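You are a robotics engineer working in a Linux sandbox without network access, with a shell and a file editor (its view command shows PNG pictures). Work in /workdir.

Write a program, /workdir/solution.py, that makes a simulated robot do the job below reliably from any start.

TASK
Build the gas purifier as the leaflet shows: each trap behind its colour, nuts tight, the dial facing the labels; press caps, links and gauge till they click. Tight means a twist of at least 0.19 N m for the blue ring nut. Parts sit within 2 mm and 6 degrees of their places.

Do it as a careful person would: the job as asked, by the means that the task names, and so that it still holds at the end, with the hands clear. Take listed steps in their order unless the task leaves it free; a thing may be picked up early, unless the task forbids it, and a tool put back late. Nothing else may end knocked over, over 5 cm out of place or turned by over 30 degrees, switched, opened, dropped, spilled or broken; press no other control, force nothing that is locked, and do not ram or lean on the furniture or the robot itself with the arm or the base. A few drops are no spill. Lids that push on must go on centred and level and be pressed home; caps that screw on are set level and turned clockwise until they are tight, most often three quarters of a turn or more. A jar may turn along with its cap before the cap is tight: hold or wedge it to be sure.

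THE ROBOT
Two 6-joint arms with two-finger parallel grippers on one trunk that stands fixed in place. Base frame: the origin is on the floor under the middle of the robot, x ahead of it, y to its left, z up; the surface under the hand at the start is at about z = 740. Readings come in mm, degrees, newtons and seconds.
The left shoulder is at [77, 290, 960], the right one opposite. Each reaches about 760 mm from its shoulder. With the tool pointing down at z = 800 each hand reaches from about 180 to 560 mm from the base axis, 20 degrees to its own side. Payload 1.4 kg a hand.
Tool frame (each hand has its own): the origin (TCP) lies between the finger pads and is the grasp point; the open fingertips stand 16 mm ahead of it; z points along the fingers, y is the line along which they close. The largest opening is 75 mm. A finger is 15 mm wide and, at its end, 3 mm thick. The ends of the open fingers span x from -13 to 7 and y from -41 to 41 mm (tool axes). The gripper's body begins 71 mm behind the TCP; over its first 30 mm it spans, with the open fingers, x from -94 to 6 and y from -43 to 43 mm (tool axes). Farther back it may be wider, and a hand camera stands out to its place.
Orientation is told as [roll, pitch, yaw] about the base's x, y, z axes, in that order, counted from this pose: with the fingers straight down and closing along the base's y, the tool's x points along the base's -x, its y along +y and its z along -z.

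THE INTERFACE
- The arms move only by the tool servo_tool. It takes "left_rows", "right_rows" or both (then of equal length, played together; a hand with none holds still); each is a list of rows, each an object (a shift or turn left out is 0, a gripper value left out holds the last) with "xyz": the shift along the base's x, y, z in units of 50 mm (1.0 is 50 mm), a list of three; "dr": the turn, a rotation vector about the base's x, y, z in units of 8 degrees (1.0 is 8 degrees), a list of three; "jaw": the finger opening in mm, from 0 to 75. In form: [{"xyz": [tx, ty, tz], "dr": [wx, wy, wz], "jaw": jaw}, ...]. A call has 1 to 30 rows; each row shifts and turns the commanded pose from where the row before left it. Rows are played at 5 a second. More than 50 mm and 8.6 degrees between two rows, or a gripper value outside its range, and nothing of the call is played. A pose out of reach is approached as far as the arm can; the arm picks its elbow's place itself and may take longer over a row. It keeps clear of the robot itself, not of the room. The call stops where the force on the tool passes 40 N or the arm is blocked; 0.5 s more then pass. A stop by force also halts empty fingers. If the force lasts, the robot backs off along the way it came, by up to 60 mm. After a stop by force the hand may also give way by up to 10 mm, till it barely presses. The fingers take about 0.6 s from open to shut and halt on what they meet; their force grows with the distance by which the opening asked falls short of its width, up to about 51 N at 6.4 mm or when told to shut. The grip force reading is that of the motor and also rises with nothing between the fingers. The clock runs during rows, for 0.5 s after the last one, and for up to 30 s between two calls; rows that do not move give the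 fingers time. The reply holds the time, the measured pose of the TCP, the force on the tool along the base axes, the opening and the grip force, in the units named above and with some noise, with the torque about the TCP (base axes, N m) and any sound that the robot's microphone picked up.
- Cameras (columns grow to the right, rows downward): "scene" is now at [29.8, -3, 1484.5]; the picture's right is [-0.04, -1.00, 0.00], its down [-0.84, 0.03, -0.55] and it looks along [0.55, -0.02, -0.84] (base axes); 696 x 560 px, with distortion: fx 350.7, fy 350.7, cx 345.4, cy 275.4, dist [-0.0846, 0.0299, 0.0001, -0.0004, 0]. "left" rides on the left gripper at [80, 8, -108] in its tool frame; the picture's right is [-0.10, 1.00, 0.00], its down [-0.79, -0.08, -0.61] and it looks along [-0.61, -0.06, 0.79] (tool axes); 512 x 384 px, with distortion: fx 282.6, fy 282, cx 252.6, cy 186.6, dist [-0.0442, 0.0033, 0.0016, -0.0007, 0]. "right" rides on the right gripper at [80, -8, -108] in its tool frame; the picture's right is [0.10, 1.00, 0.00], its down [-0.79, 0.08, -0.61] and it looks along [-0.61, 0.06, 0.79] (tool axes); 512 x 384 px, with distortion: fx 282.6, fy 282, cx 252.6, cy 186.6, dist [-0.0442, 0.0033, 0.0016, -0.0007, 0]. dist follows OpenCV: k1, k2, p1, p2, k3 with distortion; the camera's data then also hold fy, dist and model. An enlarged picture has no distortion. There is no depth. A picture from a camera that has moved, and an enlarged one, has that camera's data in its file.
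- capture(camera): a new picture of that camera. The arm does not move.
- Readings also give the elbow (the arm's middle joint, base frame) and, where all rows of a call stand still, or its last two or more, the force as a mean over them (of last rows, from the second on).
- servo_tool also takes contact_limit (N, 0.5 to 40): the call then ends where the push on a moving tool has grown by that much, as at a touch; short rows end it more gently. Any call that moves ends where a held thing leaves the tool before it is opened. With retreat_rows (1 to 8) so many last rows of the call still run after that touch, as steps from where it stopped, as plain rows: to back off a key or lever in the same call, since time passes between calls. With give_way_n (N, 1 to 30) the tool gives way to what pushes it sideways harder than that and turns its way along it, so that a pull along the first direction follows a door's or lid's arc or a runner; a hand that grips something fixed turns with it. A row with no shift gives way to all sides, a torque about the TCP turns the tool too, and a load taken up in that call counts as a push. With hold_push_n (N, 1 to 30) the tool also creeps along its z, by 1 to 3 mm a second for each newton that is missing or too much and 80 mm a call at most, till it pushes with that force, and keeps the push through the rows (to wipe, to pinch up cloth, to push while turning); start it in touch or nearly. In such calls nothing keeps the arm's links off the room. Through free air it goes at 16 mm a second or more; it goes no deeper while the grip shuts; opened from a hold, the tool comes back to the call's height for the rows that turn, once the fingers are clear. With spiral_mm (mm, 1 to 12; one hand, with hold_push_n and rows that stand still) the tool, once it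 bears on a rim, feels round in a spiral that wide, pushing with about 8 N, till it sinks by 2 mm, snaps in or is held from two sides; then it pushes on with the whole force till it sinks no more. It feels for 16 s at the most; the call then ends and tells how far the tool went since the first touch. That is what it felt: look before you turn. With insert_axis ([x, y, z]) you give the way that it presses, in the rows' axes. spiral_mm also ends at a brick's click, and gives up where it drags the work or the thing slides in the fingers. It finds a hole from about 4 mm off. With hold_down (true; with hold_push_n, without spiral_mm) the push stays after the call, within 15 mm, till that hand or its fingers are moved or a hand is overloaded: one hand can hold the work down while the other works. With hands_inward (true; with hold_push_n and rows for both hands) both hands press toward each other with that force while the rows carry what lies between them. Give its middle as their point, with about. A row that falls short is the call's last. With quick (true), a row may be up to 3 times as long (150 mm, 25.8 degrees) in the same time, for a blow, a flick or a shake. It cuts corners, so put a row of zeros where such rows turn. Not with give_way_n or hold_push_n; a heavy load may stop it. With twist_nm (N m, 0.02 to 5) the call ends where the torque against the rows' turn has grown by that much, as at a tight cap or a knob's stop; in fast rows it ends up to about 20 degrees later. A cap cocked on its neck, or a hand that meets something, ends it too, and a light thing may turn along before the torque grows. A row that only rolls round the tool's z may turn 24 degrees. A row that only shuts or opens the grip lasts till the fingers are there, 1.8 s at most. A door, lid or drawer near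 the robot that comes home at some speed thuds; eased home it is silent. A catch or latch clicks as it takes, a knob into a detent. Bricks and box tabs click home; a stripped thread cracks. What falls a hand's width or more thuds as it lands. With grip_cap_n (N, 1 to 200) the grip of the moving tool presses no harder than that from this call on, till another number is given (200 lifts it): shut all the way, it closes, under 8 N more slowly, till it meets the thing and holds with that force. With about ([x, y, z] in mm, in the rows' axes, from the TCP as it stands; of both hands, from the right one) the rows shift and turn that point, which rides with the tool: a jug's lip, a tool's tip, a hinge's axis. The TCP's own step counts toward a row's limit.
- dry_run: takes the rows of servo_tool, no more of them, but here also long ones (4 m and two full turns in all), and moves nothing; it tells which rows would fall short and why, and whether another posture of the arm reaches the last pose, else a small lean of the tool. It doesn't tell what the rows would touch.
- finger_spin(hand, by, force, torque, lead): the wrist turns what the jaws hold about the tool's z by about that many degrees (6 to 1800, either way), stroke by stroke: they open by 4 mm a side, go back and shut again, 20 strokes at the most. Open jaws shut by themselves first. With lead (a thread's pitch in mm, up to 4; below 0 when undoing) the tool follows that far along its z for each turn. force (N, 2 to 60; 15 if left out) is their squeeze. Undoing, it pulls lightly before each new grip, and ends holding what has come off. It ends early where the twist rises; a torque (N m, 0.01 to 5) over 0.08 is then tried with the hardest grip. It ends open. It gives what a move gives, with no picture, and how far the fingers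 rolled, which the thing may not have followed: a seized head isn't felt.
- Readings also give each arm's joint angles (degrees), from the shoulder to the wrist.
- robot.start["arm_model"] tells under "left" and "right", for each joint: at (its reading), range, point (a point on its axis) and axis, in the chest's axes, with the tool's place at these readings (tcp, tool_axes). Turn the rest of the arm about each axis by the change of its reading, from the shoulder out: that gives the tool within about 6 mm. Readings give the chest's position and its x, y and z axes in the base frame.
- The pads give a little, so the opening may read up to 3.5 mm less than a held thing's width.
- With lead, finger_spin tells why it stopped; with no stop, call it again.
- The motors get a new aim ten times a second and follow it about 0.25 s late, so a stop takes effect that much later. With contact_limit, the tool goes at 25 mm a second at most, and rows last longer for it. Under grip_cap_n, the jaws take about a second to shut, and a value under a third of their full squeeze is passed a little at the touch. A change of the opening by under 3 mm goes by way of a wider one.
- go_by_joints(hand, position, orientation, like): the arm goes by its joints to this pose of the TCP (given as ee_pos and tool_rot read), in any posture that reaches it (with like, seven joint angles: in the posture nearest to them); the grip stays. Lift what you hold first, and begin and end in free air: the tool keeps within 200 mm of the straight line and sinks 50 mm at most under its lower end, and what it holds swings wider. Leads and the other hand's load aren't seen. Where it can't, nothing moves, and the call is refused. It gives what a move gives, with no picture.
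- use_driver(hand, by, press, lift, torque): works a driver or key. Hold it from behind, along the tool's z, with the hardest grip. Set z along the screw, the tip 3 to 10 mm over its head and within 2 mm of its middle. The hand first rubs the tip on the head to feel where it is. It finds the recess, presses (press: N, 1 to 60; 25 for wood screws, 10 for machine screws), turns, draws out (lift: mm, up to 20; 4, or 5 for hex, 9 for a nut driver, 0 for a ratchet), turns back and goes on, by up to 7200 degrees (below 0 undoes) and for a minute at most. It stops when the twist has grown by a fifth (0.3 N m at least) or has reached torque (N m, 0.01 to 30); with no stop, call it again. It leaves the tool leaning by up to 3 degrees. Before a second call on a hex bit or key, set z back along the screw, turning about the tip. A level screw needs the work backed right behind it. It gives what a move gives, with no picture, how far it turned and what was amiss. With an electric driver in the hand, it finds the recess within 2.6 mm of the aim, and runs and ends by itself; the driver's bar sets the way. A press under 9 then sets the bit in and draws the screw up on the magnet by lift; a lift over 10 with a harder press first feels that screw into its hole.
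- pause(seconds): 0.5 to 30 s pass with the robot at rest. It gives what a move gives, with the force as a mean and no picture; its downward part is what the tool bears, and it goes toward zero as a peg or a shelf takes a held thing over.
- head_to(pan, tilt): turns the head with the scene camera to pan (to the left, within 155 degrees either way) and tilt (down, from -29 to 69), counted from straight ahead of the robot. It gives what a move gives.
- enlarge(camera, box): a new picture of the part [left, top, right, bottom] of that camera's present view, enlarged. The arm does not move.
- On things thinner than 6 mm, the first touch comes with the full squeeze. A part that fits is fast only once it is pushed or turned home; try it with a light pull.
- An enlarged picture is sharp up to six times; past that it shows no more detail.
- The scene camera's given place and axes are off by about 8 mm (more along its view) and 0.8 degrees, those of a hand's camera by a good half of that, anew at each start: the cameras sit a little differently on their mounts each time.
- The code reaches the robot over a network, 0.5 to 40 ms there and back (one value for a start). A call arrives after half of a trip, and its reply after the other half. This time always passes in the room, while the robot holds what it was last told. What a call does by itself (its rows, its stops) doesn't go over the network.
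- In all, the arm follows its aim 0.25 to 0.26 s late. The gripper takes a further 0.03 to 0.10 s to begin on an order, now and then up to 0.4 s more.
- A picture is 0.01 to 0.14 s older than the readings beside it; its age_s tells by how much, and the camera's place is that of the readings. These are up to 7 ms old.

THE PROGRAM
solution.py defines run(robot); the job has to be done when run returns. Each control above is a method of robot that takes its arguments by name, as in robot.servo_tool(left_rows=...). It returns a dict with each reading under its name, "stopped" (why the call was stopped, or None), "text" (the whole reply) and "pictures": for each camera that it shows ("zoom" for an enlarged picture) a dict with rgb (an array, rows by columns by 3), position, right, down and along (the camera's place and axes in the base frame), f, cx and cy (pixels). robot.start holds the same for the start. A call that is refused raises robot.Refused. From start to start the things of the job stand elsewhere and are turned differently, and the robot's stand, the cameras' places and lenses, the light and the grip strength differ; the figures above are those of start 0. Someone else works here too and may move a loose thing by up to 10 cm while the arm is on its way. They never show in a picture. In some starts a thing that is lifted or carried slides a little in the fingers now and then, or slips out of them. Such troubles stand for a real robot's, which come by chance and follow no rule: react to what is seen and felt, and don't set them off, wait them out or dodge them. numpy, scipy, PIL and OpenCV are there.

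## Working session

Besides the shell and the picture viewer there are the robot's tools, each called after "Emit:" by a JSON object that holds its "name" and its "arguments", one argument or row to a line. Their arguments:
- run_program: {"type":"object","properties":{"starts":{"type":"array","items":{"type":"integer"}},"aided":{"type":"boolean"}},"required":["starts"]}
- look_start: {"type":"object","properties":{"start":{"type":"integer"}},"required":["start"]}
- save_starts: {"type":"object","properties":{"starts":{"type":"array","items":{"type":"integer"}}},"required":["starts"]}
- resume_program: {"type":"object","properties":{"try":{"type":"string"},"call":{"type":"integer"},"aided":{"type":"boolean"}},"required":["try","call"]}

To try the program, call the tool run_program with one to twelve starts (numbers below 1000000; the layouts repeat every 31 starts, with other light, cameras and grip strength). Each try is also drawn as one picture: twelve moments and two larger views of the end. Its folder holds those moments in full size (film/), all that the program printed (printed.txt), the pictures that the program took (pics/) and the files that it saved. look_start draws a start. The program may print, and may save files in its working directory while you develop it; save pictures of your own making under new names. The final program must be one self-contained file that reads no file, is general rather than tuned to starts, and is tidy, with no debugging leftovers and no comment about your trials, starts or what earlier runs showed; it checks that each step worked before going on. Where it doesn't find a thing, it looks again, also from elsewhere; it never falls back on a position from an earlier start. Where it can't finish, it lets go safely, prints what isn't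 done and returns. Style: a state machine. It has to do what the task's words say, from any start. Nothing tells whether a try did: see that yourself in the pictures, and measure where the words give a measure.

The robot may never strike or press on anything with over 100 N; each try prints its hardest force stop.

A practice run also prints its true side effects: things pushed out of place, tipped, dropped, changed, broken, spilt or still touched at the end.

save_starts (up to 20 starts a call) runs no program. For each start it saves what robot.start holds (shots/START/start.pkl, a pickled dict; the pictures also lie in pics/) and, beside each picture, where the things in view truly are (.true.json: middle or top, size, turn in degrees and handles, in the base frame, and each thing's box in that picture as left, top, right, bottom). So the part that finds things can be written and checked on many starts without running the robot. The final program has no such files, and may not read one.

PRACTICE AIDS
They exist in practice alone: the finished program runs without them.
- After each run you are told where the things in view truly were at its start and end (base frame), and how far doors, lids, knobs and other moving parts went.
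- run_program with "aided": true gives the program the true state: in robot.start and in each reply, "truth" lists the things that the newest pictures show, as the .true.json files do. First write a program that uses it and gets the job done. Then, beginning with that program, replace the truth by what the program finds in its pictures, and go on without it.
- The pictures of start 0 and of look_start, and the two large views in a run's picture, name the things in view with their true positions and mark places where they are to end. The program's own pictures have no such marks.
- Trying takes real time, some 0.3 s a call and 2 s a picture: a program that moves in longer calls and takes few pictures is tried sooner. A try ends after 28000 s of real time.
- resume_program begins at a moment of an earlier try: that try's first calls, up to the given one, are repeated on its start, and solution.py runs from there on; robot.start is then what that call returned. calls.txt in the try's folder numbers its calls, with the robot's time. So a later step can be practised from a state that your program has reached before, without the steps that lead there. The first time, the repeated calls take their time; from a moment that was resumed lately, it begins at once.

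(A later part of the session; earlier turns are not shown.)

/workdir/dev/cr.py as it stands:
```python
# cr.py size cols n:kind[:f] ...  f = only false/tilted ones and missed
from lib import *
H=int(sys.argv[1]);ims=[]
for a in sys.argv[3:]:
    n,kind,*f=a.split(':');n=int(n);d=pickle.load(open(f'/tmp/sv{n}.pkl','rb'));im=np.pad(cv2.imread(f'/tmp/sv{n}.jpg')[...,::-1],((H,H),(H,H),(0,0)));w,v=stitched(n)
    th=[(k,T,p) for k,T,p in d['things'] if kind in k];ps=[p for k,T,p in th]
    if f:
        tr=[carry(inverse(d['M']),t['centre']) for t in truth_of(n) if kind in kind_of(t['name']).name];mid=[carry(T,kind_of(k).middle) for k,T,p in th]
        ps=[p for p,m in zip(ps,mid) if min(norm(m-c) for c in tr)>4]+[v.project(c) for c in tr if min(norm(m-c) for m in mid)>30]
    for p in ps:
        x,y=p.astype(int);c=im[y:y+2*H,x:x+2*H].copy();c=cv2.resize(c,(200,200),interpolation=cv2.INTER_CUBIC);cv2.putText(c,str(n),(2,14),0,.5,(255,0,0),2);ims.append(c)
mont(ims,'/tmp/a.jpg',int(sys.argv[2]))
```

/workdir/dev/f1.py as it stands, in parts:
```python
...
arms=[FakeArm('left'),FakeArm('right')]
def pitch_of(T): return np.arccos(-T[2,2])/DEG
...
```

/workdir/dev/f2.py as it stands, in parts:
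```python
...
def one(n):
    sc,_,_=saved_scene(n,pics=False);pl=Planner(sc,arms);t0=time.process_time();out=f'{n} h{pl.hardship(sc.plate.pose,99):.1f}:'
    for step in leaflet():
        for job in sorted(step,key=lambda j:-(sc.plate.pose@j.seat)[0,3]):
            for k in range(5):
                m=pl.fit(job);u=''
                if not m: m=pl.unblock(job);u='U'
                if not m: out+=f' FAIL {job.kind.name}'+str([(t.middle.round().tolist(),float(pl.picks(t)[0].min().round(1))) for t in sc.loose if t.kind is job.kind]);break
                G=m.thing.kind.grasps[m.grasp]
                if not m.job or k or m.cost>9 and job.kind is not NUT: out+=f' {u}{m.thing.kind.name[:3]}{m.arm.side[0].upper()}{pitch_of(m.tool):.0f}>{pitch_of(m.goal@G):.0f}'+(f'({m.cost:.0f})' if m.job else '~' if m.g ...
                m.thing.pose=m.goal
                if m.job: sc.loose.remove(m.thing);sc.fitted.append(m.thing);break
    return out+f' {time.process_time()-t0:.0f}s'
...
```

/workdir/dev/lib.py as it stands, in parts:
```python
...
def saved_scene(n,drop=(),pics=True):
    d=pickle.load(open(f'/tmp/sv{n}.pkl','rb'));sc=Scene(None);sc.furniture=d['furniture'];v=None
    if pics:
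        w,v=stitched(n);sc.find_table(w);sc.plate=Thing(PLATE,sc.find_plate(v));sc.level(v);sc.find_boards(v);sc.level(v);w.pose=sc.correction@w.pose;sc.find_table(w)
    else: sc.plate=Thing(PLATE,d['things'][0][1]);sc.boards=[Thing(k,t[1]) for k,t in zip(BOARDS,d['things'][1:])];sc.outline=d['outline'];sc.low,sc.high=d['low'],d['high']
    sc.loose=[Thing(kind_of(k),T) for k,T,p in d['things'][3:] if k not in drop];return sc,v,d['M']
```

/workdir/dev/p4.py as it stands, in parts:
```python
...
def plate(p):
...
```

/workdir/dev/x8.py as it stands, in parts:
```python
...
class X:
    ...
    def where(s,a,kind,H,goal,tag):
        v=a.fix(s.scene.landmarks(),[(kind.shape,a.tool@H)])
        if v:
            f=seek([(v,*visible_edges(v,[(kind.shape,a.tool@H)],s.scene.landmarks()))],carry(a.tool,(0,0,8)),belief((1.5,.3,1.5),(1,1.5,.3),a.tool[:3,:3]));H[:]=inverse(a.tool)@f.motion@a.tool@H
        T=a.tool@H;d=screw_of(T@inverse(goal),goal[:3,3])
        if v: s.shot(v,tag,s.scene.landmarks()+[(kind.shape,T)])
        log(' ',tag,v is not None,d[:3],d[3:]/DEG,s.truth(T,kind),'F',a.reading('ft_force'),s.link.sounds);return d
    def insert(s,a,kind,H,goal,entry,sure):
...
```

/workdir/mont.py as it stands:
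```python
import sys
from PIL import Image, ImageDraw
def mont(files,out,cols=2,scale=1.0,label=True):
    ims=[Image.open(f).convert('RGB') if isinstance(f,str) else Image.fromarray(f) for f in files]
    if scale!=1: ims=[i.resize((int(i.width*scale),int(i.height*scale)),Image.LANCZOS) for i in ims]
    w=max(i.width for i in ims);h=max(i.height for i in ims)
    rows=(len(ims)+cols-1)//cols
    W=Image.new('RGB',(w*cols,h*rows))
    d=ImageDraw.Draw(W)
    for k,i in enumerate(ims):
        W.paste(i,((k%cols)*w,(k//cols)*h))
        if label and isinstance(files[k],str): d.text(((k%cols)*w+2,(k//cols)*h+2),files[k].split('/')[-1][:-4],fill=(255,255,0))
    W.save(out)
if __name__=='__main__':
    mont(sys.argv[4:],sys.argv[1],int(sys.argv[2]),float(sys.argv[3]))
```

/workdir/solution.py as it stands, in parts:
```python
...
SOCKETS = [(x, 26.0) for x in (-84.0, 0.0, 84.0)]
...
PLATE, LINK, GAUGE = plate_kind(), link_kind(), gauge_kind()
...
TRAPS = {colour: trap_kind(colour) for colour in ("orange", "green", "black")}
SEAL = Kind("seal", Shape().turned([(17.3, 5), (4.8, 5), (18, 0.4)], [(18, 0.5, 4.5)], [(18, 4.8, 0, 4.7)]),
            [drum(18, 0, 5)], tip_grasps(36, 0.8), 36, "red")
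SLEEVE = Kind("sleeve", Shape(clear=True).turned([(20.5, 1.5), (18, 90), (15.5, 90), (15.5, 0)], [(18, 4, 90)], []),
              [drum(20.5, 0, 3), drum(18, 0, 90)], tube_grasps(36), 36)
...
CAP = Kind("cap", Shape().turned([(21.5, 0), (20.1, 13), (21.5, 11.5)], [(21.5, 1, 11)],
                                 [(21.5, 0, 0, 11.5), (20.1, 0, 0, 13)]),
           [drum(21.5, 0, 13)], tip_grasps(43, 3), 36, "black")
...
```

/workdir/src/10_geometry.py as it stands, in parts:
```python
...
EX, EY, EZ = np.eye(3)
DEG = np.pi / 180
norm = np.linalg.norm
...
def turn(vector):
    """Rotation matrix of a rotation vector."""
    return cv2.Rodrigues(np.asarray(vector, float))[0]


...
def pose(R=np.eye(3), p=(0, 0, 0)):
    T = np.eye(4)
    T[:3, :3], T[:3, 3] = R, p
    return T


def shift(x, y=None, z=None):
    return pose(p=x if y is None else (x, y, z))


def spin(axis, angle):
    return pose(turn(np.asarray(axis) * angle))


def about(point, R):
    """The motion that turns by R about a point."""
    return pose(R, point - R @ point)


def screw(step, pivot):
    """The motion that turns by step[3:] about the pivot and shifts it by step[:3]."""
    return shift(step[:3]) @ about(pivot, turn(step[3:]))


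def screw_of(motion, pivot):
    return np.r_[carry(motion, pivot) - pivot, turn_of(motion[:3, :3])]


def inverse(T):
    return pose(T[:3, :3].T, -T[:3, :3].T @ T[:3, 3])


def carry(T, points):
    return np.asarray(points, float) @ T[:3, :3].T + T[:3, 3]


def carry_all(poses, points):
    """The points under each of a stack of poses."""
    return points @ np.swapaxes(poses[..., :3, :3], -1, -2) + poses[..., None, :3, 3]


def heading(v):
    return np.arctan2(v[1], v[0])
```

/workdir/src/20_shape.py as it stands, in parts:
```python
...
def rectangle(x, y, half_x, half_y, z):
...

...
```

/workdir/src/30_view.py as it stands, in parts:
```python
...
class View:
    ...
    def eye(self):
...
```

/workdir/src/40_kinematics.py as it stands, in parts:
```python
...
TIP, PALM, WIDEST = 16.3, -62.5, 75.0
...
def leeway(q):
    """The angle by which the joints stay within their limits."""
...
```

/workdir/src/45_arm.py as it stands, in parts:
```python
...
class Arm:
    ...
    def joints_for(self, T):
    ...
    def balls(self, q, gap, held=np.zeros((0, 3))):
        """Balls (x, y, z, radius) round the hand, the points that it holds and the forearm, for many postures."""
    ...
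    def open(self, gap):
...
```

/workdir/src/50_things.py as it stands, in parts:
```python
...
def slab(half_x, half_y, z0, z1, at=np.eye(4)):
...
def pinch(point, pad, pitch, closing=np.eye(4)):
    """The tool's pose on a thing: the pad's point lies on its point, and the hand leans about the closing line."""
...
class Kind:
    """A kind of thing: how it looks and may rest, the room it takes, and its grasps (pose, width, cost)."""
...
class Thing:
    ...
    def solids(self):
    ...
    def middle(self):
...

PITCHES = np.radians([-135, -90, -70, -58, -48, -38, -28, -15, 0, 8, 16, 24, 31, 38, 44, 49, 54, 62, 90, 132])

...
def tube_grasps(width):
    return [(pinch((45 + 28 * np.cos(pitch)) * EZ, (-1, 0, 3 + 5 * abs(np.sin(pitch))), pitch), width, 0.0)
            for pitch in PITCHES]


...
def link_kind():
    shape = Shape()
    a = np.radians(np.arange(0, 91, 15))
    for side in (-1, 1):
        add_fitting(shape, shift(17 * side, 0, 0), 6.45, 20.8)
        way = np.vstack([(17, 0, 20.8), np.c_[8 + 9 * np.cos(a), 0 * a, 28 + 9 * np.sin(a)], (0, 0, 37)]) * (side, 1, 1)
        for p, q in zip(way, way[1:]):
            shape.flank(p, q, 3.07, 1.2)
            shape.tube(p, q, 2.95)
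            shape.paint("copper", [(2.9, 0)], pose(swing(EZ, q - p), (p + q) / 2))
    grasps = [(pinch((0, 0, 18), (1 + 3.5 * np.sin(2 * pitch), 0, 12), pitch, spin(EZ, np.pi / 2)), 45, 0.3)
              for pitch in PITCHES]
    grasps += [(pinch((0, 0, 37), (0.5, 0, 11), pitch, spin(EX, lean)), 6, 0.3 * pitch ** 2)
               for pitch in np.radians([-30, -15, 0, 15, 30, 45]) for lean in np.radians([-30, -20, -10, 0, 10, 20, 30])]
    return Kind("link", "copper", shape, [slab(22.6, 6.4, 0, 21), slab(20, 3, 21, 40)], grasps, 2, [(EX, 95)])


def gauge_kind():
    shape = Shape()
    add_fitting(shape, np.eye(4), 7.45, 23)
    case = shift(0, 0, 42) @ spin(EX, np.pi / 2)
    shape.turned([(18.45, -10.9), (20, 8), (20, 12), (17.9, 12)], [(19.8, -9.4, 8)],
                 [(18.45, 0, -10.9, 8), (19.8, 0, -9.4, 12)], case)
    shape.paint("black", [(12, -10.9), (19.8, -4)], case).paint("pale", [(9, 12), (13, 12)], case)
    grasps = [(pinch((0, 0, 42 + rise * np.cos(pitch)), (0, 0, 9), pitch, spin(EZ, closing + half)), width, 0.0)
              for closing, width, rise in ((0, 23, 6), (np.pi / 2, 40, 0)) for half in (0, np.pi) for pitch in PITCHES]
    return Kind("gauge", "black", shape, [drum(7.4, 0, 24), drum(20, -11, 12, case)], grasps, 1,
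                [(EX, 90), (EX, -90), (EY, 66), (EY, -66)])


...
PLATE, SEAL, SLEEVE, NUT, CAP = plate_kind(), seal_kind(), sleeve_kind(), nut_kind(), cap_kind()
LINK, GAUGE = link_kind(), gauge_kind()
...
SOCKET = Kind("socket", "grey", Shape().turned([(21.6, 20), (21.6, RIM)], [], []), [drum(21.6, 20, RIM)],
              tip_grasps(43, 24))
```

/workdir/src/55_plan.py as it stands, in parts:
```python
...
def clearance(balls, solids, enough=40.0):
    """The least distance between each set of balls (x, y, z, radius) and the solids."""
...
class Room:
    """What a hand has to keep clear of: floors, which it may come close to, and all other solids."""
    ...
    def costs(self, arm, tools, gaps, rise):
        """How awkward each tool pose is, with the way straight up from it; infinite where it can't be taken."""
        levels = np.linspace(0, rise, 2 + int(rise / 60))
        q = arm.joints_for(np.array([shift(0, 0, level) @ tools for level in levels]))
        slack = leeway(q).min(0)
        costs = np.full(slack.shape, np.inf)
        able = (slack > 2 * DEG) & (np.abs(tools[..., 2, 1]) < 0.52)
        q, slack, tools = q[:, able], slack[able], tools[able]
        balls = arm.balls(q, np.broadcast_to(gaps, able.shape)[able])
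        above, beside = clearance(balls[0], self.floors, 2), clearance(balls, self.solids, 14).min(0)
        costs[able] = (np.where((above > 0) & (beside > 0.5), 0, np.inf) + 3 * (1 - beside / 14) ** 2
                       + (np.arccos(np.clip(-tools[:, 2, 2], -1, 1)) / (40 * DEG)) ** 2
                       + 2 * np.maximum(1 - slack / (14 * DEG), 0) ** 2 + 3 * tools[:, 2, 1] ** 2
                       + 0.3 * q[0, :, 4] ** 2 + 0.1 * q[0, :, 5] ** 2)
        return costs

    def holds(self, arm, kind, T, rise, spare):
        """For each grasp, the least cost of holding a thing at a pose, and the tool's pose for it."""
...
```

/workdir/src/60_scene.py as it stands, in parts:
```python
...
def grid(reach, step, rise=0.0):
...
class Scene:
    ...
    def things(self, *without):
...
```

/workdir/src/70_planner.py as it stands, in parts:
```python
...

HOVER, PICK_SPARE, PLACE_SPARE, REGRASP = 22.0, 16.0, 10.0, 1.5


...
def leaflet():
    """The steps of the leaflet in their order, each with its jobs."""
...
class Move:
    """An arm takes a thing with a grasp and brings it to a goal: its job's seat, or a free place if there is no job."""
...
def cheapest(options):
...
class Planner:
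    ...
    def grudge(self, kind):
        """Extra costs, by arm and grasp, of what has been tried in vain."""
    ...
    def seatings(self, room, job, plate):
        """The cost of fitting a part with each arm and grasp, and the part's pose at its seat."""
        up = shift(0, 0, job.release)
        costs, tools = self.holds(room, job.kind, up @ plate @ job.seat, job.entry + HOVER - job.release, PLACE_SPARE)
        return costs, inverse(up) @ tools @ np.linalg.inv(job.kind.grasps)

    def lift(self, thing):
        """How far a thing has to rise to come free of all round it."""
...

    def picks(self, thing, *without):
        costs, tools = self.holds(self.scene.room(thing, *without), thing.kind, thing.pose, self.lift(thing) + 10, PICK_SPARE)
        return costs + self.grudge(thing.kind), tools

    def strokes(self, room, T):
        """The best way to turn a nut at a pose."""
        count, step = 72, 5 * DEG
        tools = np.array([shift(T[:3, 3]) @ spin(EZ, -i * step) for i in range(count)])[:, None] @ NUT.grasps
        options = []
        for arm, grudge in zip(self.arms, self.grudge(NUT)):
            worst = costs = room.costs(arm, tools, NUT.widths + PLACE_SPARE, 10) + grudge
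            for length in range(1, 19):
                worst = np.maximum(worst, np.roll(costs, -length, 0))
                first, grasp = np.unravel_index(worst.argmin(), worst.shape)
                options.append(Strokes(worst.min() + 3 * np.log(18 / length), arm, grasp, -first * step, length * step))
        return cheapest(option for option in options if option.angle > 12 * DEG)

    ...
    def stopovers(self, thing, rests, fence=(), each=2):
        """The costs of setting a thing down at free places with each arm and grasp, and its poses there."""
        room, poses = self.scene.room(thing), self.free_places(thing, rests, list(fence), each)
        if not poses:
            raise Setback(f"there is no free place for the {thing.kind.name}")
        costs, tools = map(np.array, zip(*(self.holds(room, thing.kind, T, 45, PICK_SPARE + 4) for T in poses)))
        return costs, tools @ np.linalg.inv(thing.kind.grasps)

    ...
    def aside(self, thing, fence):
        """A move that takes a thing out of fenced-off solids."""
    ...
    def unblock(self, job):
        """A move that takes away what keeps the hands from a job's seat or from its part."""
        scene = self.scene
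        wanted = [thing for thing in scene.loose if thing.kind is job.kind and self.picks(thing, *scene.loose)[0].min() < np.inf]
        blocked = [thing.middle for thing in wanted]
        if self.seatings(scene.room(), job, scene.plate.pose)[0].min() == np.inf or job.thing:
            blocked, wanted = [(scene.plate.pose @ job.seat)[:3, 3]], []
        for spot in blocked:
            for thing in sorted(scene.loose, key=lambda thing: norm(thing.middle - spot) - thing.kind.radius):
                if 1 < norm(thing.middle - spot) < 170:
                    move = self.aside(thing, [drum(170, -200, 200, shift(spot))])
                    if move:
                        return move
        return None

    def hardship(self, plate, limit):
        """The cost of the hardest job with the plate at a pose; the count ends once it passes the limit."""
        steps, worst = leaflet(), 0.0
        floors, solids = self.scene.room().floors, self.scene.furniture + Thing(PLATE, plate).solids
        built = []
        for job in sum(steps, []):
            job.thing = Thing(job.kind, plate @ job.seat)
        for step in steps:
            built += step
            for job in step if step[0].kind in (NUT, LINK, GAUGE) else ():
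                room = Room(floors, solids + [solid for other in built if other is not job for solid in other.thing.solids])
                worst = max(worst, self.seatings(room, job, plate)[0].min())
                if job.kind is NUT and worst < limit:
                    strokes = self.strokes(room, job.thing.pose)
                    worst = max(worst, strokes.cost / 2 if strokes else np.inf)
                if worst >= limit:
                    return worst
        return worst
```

```bash
cd /workdir/dev && wc -l /tmp/s4.txt && time python3 f2.py 2>&1 | tail -40
```

```text
31 /tmp/s4.txt
0 h3.3: seaL38>38(10) blaL16>16~ blaR24>24(1) nutR0>0~ nutL24>24(4) linL50>48~ linL20>20(3) gauR0>0~ gauL15>15(2) 5s
1 h3.4: seaL31>31(9) nutR0>0~ nutL38>38(4) capR8>8~ capL31>31(4) capR16>16~ capL24>24(3) linR11>10~ linL20>20(3) gauR49>15~ gauL24>24(3) 4s
2 h3.6: sleL35>58~ sleL8>8(2) capR38>38~ capL0>0(2) linR2>0~ linL20>20(3) linR32>30~ linL20>20(3) gauR44>44~ gauL15>15(2) 5s
3 h5.3: seaL38>38(10) nutR0>0~ nutL24>24(4) capR38>38~ capL8>8(2) gauR8>8~ gauL0>0(0) 3s
4 h3.3: seaL38>38(10) blaL0>0~ blaR24>24(1) nutR0>0~ nutL24>24(4) capR12>0~ capL24>24(3) linR33>31~ linR20>20(3) gauR16>16~ gauL24>24(3) 5s
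5 h3.1: linR37>36~ linL20>20(3) gauR44>44~ gauL0>0(1) 3s
6 h3.4: UsleL0>0~ UsleL31>31~ FAIL green trap[([465.0, 581.0, 757.0], 0.2)] capR0>0~ capL24>24(3) linR33>45~ linL20>20(3) linR37>36~ linL20>20(3) 5s
7 h3.3: sleL24>70(14) linR10>10~ linR20>20(3) gauR5>54~ gauL0>0(0) 5s
8 h3.3: nutR0>0~ nutL24>24(4) capR37>49~ capL24>24(3) linR33>31~ linL20>20(3) 4s
9 h3.5: linR2>0~ linL20>20(3) linR25>25~ linL20>20(3) gauR8>8~ gauL24>24(3) 5s
10 h3.3: gauR0>0~ gauR8>8(0) 3s
11 h3.3: sleL24>24~ sleR16>16(3) sleR43>49~ sleR8>8(2) linR0>0~ linL25>25(3) linR31>30~ linL20>20(3) 5s
12 h3.4: sleR38>38~ sleL24>24(3) nutR0>0~ nutL16>16(4) capR13>0~ capL16>16(2) linR32>30~ linL20>20(3) gauR31>31~ gauL15>15(2) 4s
13 h3.3: seaR38>38(10) seaL31>31(9) blaL16>16~ blaR16>16(1) greL16>16~ greR24>24(1) sleL0>0~ sleR31>31(4) linR33>31~ linR20>20(3) gauR28>38~ gauR24>24(2) 4s
14 h3.4: nutR0>0~ nutL16>16(4) capR0>0~ capL16>16(2) gauR24>24~ gauL15>15(2) 4s
15 h3.3: oraR37>58~ oraL8>8(0) sleR39>54~ sleL16>16(3) 3s
16 h3.4: seaL38>38(10) oraL49>58~ oraL24>24(1) nutR0>0~ nutL24>24(4) capR38>38~ capL24>24(3) FAIL gauge[([665.0, -71.0, 771.0], inf)] 4s
17 h3.3: seaR38>38(10) seaL38>38(10) blaL8>8~ blaR24>24(1) sleL8>8~ sleR31>31(4) gauR38>38~ gauL24>24(3) 4s
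18 h3.4: seaL49>49(14) seaL38>38(10) blaL16>16~ blaR38>38(4) sleL0>0~ sleR44>44(7) FAIL sleeve[([756.0, -36.0, 785.0], inf)] nutR8>8~ nutL38>38(4) FAIL cap[([760.0, -457.0, 747.0], inf)] FAIL link[([417.0, -407.0, 749.0], inf)] gauR1>0~ gauL24>24(2) 3s
19 h3.3: seaL44>44(11) UgreL1>0~ UsleL0>0~ UblaL8>8~ UsleL31>31~ FAIL seal[([407.0, 327.0, 757.0], 0.0)] sleL31>31~ sleR31>31(4) gauR35>38~ gauL24>24(3) 7s
20 h3.4: seaR31>31(9) blaL0>0~ blaR16>16(1) gauR0>0~ gauL24>24(3) 3s
21 hinf: oraL15>2_ oraL44>48~ oraR8>8(0) UlinR31>30~ FAIL link[([400.0, -260.0, 768.0], 0.0), ([558.0, -405.0, 761.0], 0.2)] linL36>36(10) 4s
22 h3.4: linR15>15~ linL20>20(3) FAIL link[([263.0, -348.0, 746.0], inf)] gauL16>16~ gauL15>15(2) 4s
23 h3.3: seaL38>38(10) seaL49>49(13) greL24>24~ greR31>31(2) blaL24>24~ blaR24>24(1) sleL34>58~ sleR38>38(6) sleL62>62~ sleR31>31(4) nutR0>0~ nutL38>38(4) FAIL link[([687.0, -90.0, 760.0], inf)] gauR0>0~ gauL24>24(2) 3s
24 hinf: seaL38>38(10) nutR0>0~ nutL38>38(9) nutR0>0~ nutL31>31(5) linR48>48~ linL20>20(3) FAIL gauge[([696.0, -307.0, 779.0], 1.3)] 3s
25 h3.0: capR38>38~ capR0>0(2) linR31>30~ linR20>20(3) 3s
26 h3.3: seaL38>38(10) blaL8>8~ blaR31>31(2) sleL24>24~ sleR38>38(6) sleL44>48~ sleL31>31(5) nutR0>0~ nutL38>38(4) capR0>0~ capL31>31(4) linR1>0~ linL20>20(3) FAIL gauge[([679.0, -27.0, 771.0], inf)] 4s
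27 h3.4: seaR49>49(13) seaL38>38(10) blaL16>16~ blaR31>31(2) sleL31>62(11) nutR0>0~ nutL38>38(4) gauR49>49~ gauL15>15(2) 3s
28 h3.2: sleR43>49~ sleR8>8(2) gauR34>28~ gauL24>24(3) 3s
29 hinf: nutR0>0~ nutL16>16(4) capR0>0~ capL31>31(4) capR38>38~ capL16>16(2) capR32>44~ capL8>8(2) FAIL link[([523.0, -71.0, 755.0], inf)] gauR38>38~ gauL0>0(1) 4s
30 h3.4: seaL31>31(9) blaL0>0~ blaR16>16(1) sleL0>0~ sleR24>24(3) gauR8>8~ gauL15>15(2) 4s
real	1m4.267s
user	2m0.877s
sys	0m1.112s
```

```bash
cd /workdir/dev && cat > b2.py <<'E'
from lib import *
from f1 import arms,pitch_of
def why(sc,kind,T,rise,spare,*wo):
    room=sc.room(*wo);tools=(T@kind.turns[:,None]@kind.grasps);out=''
    for a in arms:
        q=a.joints_for(np.array([shift(0,0,l)@tools for l in(0,rise)]));ok=(leeway(q).min(0)>2*DEG)&(np.abs(tools[...,2,1])<.52)
        if not ok.any(): out+=f' {a.side} leeway {leeway(q).min(0).max()/DEG:.0f}';continue
        b=a.balls(q[:,ok],np.broadcast_to(kind.widths+spare,ok.shape)[ok]);fl=clearance(b[0],room.floors)>0;out+=f' {a.side} {ok.sum()} floor {fl.sum()}'
        if fl.any():
            c=clearance(b[:,fl],room.solids).min(0);i=c.argmax();bb=b[:,fl][:,i]
            who=min([(clearance(bb,t.solids).min(),t.kind.name) for t in sc.things(*wo) if t not in sc.boards]+[(clearance(bb,sc.furniture).min(),'furn'),(clearance(bb,sc.boards[1].solids[1:]).min(),'holder')]);out+=f' best {c[i]:.1f} {who[1]} p{pitch_of(tools[ok][fl][i]):.0f}'
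    return out
if __name__=='__main__':
  for n,p in((16,(665,-71)),(26,(679,-27)),(18,(756,-36)),(23,(687,-90)),(18,(760,-457)),(18,(417,-407)),(22,(263,-348)),(29,(523,-71))):
    sc,_,_=saved_scene(n,pics=False);t=min(sc.loose,key=lambda t:norm(t.middle[:2]-p))
    print(n,t.kind.name,why(sc,t.kind,t.pose,45,16,t),[int(T[0,3]-200) for T,*_ in sc.furniture if abs(T[1,3]-p[1])<80])
  for n,k,z,r in((6,TRAPS[1],33,28),(19,SEAL,37,24)):
    sc,_,_=saved_scene(n,pics=False);print(n,sc.plate.middle,heading(sc.plate.pose[:,0])/DEG,[why(sc,k,sc.plate.pose@shift(*s,z),r,10) for s in SOCKETS],[int(T[0,3]-200) for T,*_ in sc.furniture])
  sc.loose=[];sc.furniture=[]
  for k in CAP,SLEEVE,LINK: print(k.name,max(x-60 for x in range(600,900,5) if sc.room().holds(arms[1],k,shift(x,-300,740)@spin(EZ,np.pi/2),45,16)[0].min()<99))
E
python3 b2.py; python3 cr.py 70 6 18:link 22:link 29:link
```

```text
16 gauge  left 2 floor 0 right 5 floor 3 best 28.6 plate p44 [762, 758, 754, 754, 754]
26 gauge  left 2 floor 0 right 4 floor 2 best -10.3 plate p54 [740, 744, 744, 752, 764]
18 sleeve  left leeway -8 right 5 floor 0 [814, 810, 810, 810, 810]
23 link  left leeway -8 right 10 floor 7 best 36.9 plate p30 [763, 763, 763, 759, 755]
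18 cap  left leeway -8 right 12 floor 0 [1018, 978, 970, 970]
18 link  left leeway -8 right 9 floor 0 [1018, 978, 970, 970, 970]
22 link  left 6 floor 0 right 16 floor 0 [812, 812, 812, 796, 676]
29 link  left leeway -8 right 1 floor 0 [754, 750, 750, 750, 750]
6 [516.02  98.01 762.2 ] -90.63133297645243 [' left 211 floor 207 best 40.0 black trap p8 right 26 floor 15 best 40.0 black trap p54', ' left 157 floor 151 best 40.0 black trap p24 right 59 floor 45 best 40.0 black trap p54', ' left 114 floor 104 best 40.0 black trap p38 right 98 floor 84 best 40.0 black trap p38'] [922, 874, 874, 874, 874, 874, 914, 710, 690, 690, 690, 690, 698, 702, 706, 710, 714, 718, 722, 726, 730, 742, 838, 966, 966, 962, 962, 962, 962]
19 [571.22 -62.91 762.2 ] -90.66851523077423 [' left 52 floor 52 best 2.0 plate p31 right 37 floor 37 best 2.0 plate p38', ' left 24 floor 24 best 2.0 plate p54 right 65 floor 65 best 2.0 plate p31', ' left 5 floor 5 best 2.0 plate p54 right 95 floor 95 best 2.1 plate p15'] [899, 863, 863, 863, 863, 851, 755, 695, 687, 687, 687, 687, 687, 687, 679, 679, 679, 679, 679, 683, 683, 751, 963, 963, 959, 959, 959, 959]
cap 670
sleeve 730
link 690
```

View /tmp/a.jpg

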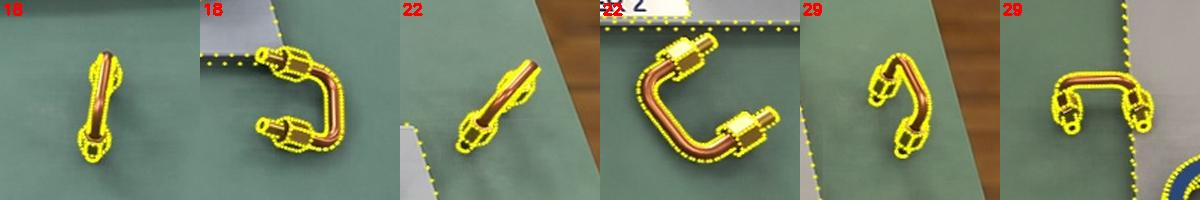

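```bash
cd /workdir && python3 - <<'E'
p='src/55_plan.py';s=open(p).read()
s=s.replace('(above > 0)','(above > -1)').replace('< 0.52)','< 0.6)')
open(p,'w').write(s)
p='src/50_things.py';s=open(p).read()
s=s.replace('[-135, -90, -70, -58, -48, -38, -28, -15, 0, 8, 16, 24, 31, 38, 44, 49, 54, 62, 90, 132]','[-135, -112, -90, -70, -58, -48, -38, -28, -15,\n                      0, 8, 16, 24, 31, 38, 44, 48.5, 54, 62, 72, 90, 110, 132]')
s=s.replace('''    return [(pinch((45 + 28 * np.cos(pitch)) * EZ, (-1, 0, 3 + 5 * abs(np.sin(pitch))), pitch), width, 0.0)
            for pitch in PITCHES]''','''    places = [(45 + 28 * np.cos(pitch), pitch, 0.0) for pitch in PITCHES] + [(79, pitch * DEG, 1.0) for pitch in (62, 70, 74)]
    return [(pinch(z * EZ, (-1, 0, 3 + 5 * abs(np.sin(pitch))), pitch), width, cost) for z, pitch, cost in places]''')
s=s.replace('''(1 + 3.5 * np.sin(2 * pitch), 0, 12), pitch, spin(EZ, np.pi / 2)), 45, 0.3)''','''(1 + 3.5 * np.sin(2 * pitch), 0, 12.5), pitch, spin(EZ, np.pi / 2)), 45, 0.3)''')
a=s.index('    grasps = [(pinch((0, 0, 42 + rise');b=s.index('    return Kind("gauge"')
s=s[:a]+'''    ways = [(np.eye(4), 23, 6)] + [(spin(EY, lean * DEG) @ spin(EZ, np.pi / 2), 40, 0) for lean in (-30, -15, 0, 15, 30)]
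    grasps = [(pinch((0, 0, 42 + rise * np.cos(pitch)), (0, 0, 9), pitch, spin(EZ, half) @ closing), width, 0.0)
              for closing, width, rise in ways for half in (0, np.pi) for pitch in PITCHES]
'''+s[b:]
open(p,'w').write(s)
p='src/70_planner.py';s=open(p).read()
a=s.index('    def picks');b=s.index('    def strokes')
s=s[:a]+'''    def picks(self, thing, room=None):
        """The cost of taking a thing with each arm and grasp, and the tool's pose for it.

        The hand may stay a little high, and a narrow grasp may come askew, since it draws the thing straight."""
        kind, room, rise = thing.kind, room or self.scene.room(thing), self.lift(thing) + 10
        liberties = [(np.eye(4), 0.0), (shift(0, 0, 2), 1.0)]
        if not kind.round:
            liberties += [(about(thing.middle, turn(angle * DEG * EZ)), np.where(kind.widths < 25, abs(angle) / 8, np.inf))
                          for angle in (-26, -13, 13, 26)]
        costs, tools = map(np.array, zip(*(self.holds(room, kind, motion @ thing.pose, rise, PICK_SPARE)
                                           for motion, _ in liberties)))
        costs = np.array([cost + extra for cost, (_, extra) in zip(costs, liberties)])
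        best = costs.argmin(0), *np.indices(costs.shape[1:])
        return costs[best] + self.grudge(kind), tools[best]

'''+s[b:]
s=s.replace('self.picks(thing, *scene.loose)[0].min() < np.inf]','\n                  self.picks(thing, scene.room(*scene.loose))[0].min() < np.inf]').replace('job.kind and \n                  self','job.kind\n                  and self')
a=s.index('    def hardship')
s=s[:a]+'''    def room_ahead(self, plate, kind, seat=None):
        """The room without loose parts once the purifier on a plate is built up to a kind, but for one seat."""
        solids = self.scene.furniture + Thing(PLATE, plate).solids
        for step in leaflet():
            solids += [solid for job in step if not np.array_equal(job.seat, seat)
                       for solid in Thing(job.kind, plate @ job.seat).solids]
            if any(job.kind is kind for job in step):
                return Room(self.scene.room().floors, solids)

    def hardship(self, plate, limit):
        """The cost of the hardest job with the plate at a pose; the count ends once it passes the limit."""
        worst = 0.0
        for job in reversed(sum(leaflet(), [])):
            if job.kind in (NUT, LINK, GAUGE) and worst < limit:
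                room = self.room_ahead(plate, job.kind, job.seat)
                worst = max(worst, self.seatings(room, job, plate)[0].min())
                if job.kind is NUT:
                    strokes = self.strokes(room, plate @ job.seat)
                    worst = max(worst, strokes.cost / 2 if strokes else np.inf)
        return worst

    def plate_goal(self):
        """The nearest pose to which the plate can slide so that every job is in easy reach; None if it may stay."""
        scene, plate = self.scene, self.scene.plate
        least, goal = self.hardship(plate.pose, 99), None
        rim = np.vstack([np.linspace(a, b, 12) for a, b in pairwise(rectangle(0, 0, 135, 68, 4)[[0, 1, 2, 3, 0]])]
                        + [rectangle(0, -30, 151, 7, 12)])
        fixed, ways = scene.furniture + [board.solids[0] for board in scene.boards], []
        for step in grid(150, 30) if least > 1.2 * EASY else ():
            for angle in np.radians([0, -15, 15, -30, 30]) if step[0] <= 0 else ():
                end = screw(np.r_[step, 0, 0, angle], plate.middle) @ plate.pose
                balls = np.insert(carry_all(self.slide(end)[1:], rim).reshape(-1, 3), 3, 0, 1)
                if (abs(angle) * 170 < norm(step) and clearance(balls, fixed) > 4
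                        and min(map(scene.inside_table, carry(end, rim[::6]))) > 10):
                    crowd = sum(clearance(balls, thing.solids) < 20 for thing in scene.loose)
                    ways.append((norm(step) + 150 * abs(angle) + 40 * crowd, end))
        for _, end in sorted(ways, key=lambda way: way[0]):
            hardship = self.hardship(end, min(least, 99)) if least > EASY else least
            if hardship < least - 0.2:
                least, goal = hardship, end
        return goal

    def slide(self, goal):
        """The plate's poses on its way to a goal."""
        plate = self.scene.plate
        step = screw_of(goal @ inverse(plate.pose), plate.middle)
        return np.array([screw(share * step, plate.middle) @ plate.pose for share in np.linspace(0, 1, 6)])

    def drag(self, goal):
        """The next move toward sliding the plate: first what is in its way is taken aside."""
        scene, way = self.scene, self.slide(goal)
        fence = [slab(175, 95, 0, 150, T) for T in way]
        socket = Thing(SOCKET, scene.plate.pose @ shift(*SOCKETS[1], 0))
        room = scene.room(scene.plate)
        tools = socket.pose @ SOCKET.turns[:, None] @ SOCKET.grasps
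        options = []
        for arm in self.arms:
            costs = Room([scene.plate.solids[0]], scene.plate.solids[1:]).costs(arm, tools, SOCKET.widths + PICK_SPARE, 45)
            costs += np.max([room.costs(arm, T @ inverse(way[0]) @ tools, WIDEST, 45) for T in way], 0)
            best = np.unravel_index(costs.argmin(), costs.shape)
            options.append(Move(costs[best], arm, socket, best[1], tools[best], goal, None))
        for thing in sorted(scene.loose, key=lambda thing: norm(thing.middle - socket.middle)):
            if clearance(np.insert(thing.corners, 3, 0, 1), fence) < 0:
                return self.aside(thing, fence)
        return cheapest(options)

    def fetch_early(self):
        """A move that brings out a part which the purifier would later stand in the way of."""
        scene = self.scene
        for thing in scene.loose:
            later = self.picks(thing, self.room_ahead(scene.plate.pose, thing.kind))[0].min()
            if later > 5 and later > self.picks(thing)[0].min() + 1:
                move = self.aside(thing, [slab(175, 105, 0, 150, scene.plate.pose)])
                if move:
                    return move
        return None
'''
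s=s.replace('REGRASP = 22.0, 16.0, 10.0, 1.5','= 22.0, 16.0, 10.0\nREGRASP, EASY = 1.5, 3.7').replace('PLACE_SPARE, =','PLACE_SPARE =')
open(p,'w').write(s)
p='dev/f2.py';s=open(p).read()
s=s.replace('''    for step in leaflet():''','''    goal=pl.plate_goal()
    while goal is not None:
        m=pl.drag(goal)
        if not m: out+=' NODRAG';break
        if m.thing.kind is SOCKET: out+=f' DRAG{m.arm.side[0]} {screw_of(goal@inverse(sc.plate.pose),sc.plate.middle)[[0,1,5]]} h{pl.hardship(goal,99):.1f}';sc.plate.pose=goal;break
        out+=' A'+m.thing.kind.name;m.thing.pose=m.goal
    while m:=pl.fetch_early(): out+=' E'+m.thing.kind.name;m.thing.pose=m.goal
    for step in leaflet():''').replace("if not m.job or k or m.cost>9 and job.kind is not NUT:","if u or k>1 or m.goal[2,2]<.9 or m.cost>11:")
open(p,'w').write(s)
E
cd dev; time python3 f2.py 2>&1 | tail -40 | grep -v ': [0-9]*s$'
```

```text
0 h3.3: Elink 9s
3 h5.3: Acap DRAGl [-30.    60.     0.26] h3.6 9s
6 h3.4: greL29>72(12) 7s
18 h3.4: FAIL sleeve[([756.0, -36.0, 785.0], inf)] FAIL cap[([760.0, -457.0, 747.0], inf)] FAIL link[([417.0, -407.0, 749.0], 0.6)] 7s
21 hinf: Aorange trap Alink Anut DRAGl [-30.  -0.   0.] h3.3 7s
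22 h3.4: FAIL link[([263.0, -348.0, 746.0], 2.6)] 9s
23 h3.3: Elink sleL62>62~ 8s
24 h4.5: Alink DRAGr [ -0.   -60.     0.26] h3.6 12s
26 h3.3: Egauge 8s
27 h3.4: sleL31>62(11) 6s
29 hinf: DRAGl [-60. -30.   0.] h3.5 UgauR55>55~ FAIL link[([523.0, -71.0, 755.0], 1.7)] 13s
real	2m9.329s
user	3m58.686s
sys	0m2.211s
```

```bash
cd /workdir && python3 - <<'E'
p='src/70_planner.py';s=open(p).read()
s=s.replace('''        costs, tools = map(np.array, zip(*(self.holds(room, thing.kind, T, 45, PICK_SPARE + 4) for T in poses)))
        return costs, tools @ np.linalg.inv(thing.kind.grasps)''','''        up = shift(0, 0, 1.5)
        costs, tools = map(np.array, zip(*(self.holds(room, thing.kind, up @ T, 45, PICK_SPARE + 4) for T in poses)))
        return costs, inverse(up) @ tools @ np.linalg.inv(thing.kind.grasps)''')
open(p,'w').write(s)
E
cd dev; python3 f2.py 18 22 29; cat > b3.py <<'E'
from b2 import *
sc,_,_=saved_scene(18,pics=False);t=min(sc.loose,key=lambda t:norm(t.middle[:2]-(756,-36)));print(why(sc,t.kind,t.pose,45,16,t),sc.plate.middle,heading(sc.plate.pose[:,0])/DEG)
sc.loose=[];sc.furniture=[];sc.boards=[]
for k in CAP,SLEEVE,LINK: print(k.name,max(x-60 for x in range(700,830,3) if Planner(sc,arms).picks(Thing(k,shift(x,-300,740)@spin(EZ,np.pi/2)))[0].min()<99))
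E
python3 b3.py
```

```text
18 h3.4: FAIL sleeve[([756.0, -36.0, 785.0], inf)] FAIL cap[([760.0, -457.0, 747.0], inf)] FAIL link[([417.0, -407.0, 749.0], 0.6)] 7s
22 h3.4: linR37>37_ linL37>58(17) 10s
29 hinf: DRAGl [-60. -30.   0.] h3.5 UgauR55>55~ FAIL link[([523.0, -71.0, 755.0], 1.7)] 13s
 left leeway -8 right 16 floor 3 best -10.9 plate p70 [597.01  -7.36 762.2 ] -87.01825631302631
cap 688
sleeve 757
link 709
```

```bash
cd /workdir && sed -i 's/(1 + 3.5 \* np.sin(2 \* pitch), 0, 12.5)/(1 - 2.5 * np.sin(2 * pitch), 0, 12.5)/' src/50_things.py && cd dev && python3 f2.py 18 22 29
cd ..; ./L 026* 2>/dev/null | tail -5 | cut -c1-300; grep -h '^[0-9]* \[' runs/02[5-7]*/log.txt | tail -4 | cut -c1-200; grep -h -A14 'seal plan' runs/022*/log.txt | head -15 | sed "s/  */ /g;s/array//g" | cut -c1-130
```

```text
18 h3.4: FAIL sleeve[([756.0, -36.0, 785.0], inf)] FAIL cap[([760.0, -457.0, 747.0], inf)] linR18>5_ linR25>25(5) 8s
22 h3.4: 9s
29 hinf: DRAGl [-60. -30.   0.] h3.5 linR24>37_ linR20>20(3) 13s
 File "solution.py", line 1041, in plan
 log(kind.name,'plan',best[0],best[1].side,best[2].pose[:3,3],best[3],np.arccos(-best[4][2,2])/DEG);return best[1:]
 ~~~~^^^
IndexError: tuple index out of range

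1 [1.24, 1.15, 0.77, 0.61, 0.66, 1.21, 1.07, 0.78] (array([ 0.3, -0.2, -2.1]), 0, -79.0) []
2 [1.24, 1.05, 0.86, 0.32, 0.97, 1.29, 1.14, 0.82] (array([ 0.3, -0.2, -2.1]), 0, -79.0) []
3 [1.25, 1.13, 1.14, 0.43, 0.69, 1.11, 0.96, 0.73] (array([ 0.3, -0.2, -2.1]), 0, -79.0) []
4 [1.17, 1.17, 0.86, 0.76, 0.72, 1.19, 1.0, 0.76] (array([-0.7, -2.2, -2.1]), 0, -80.0) []
seal plan 0.43190438397027836 left [403. 355. 755.] 5 7.999999999999981
 fix True
 part 0.66 [-0.67 0.29 0.36]
 miss [-0.71 -0.98 -0.51]
 gap 34.8
 in hand 0.52 76 [-0.9 -0.14 0.61] [-1.97 -0.2 0.07]
 hover True [ 1.78 4.18 32.95] [ 1.94 -0.7 0.46] ('true', ([-1.4, -0. , 0.6]), 3, 154.0) F [-1.9 0.8 0.6] []
 peck True [ 1. -1.46 17.49] [-0.04 0.07 -0.18] ('true', ([-0.6, 0.5, 0. ]), 0, 153.0) F [ 0.4 -0.2 0.6] []
 peck True [-1.94 1.25 10.74] [0.13 0.18 0.02] ('true', ([-0.7, 0.8, -0.2]), 0, 154.0) F [ 1.3 -0.9 4.7] []
 peck True [-0.35 -0.39 9.74] [ 0.11 -0.28 0.13] ('true', ([-1.2, 0.5, -0.2]), 0, 154.0) F [0.1 0.1 4. ] []
 peck True [-2.12 1.59 11.18] [0.12 0.43 0.2 ] ('true', ([-0.5, 0.5, 0.3]), 0, 154.0) F [ 0.9 -0.1 4.4] []
 peck True [ 1.83 -0.31 9.9 ] [-0.23 -0.2 -0.24] ('true', ([-0.4, 0.4, -0.4]), 0, 153.0) F [ 0.5 -0.1 4.6] []
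 peck True [ 1.68 -0.8 9.9 ] [-0.11 -0.21 -0.1 ] ('true', ([-1.3, 0.9, -0.4]), 0, 153.0) F [ 1.1 -0.7 4.8] []
 peck True [0.52 0.66 9.86] [-0.19 -0.05 -0.1 ] ('true', ([-1.1, 0.4, -0.4]), 0, 153.0) F [ 2.2 -0.9 4.7] []
 left ('true', ([ 0.4, -0.9, -0.5]), 0, 152.0) [] 71.6
```

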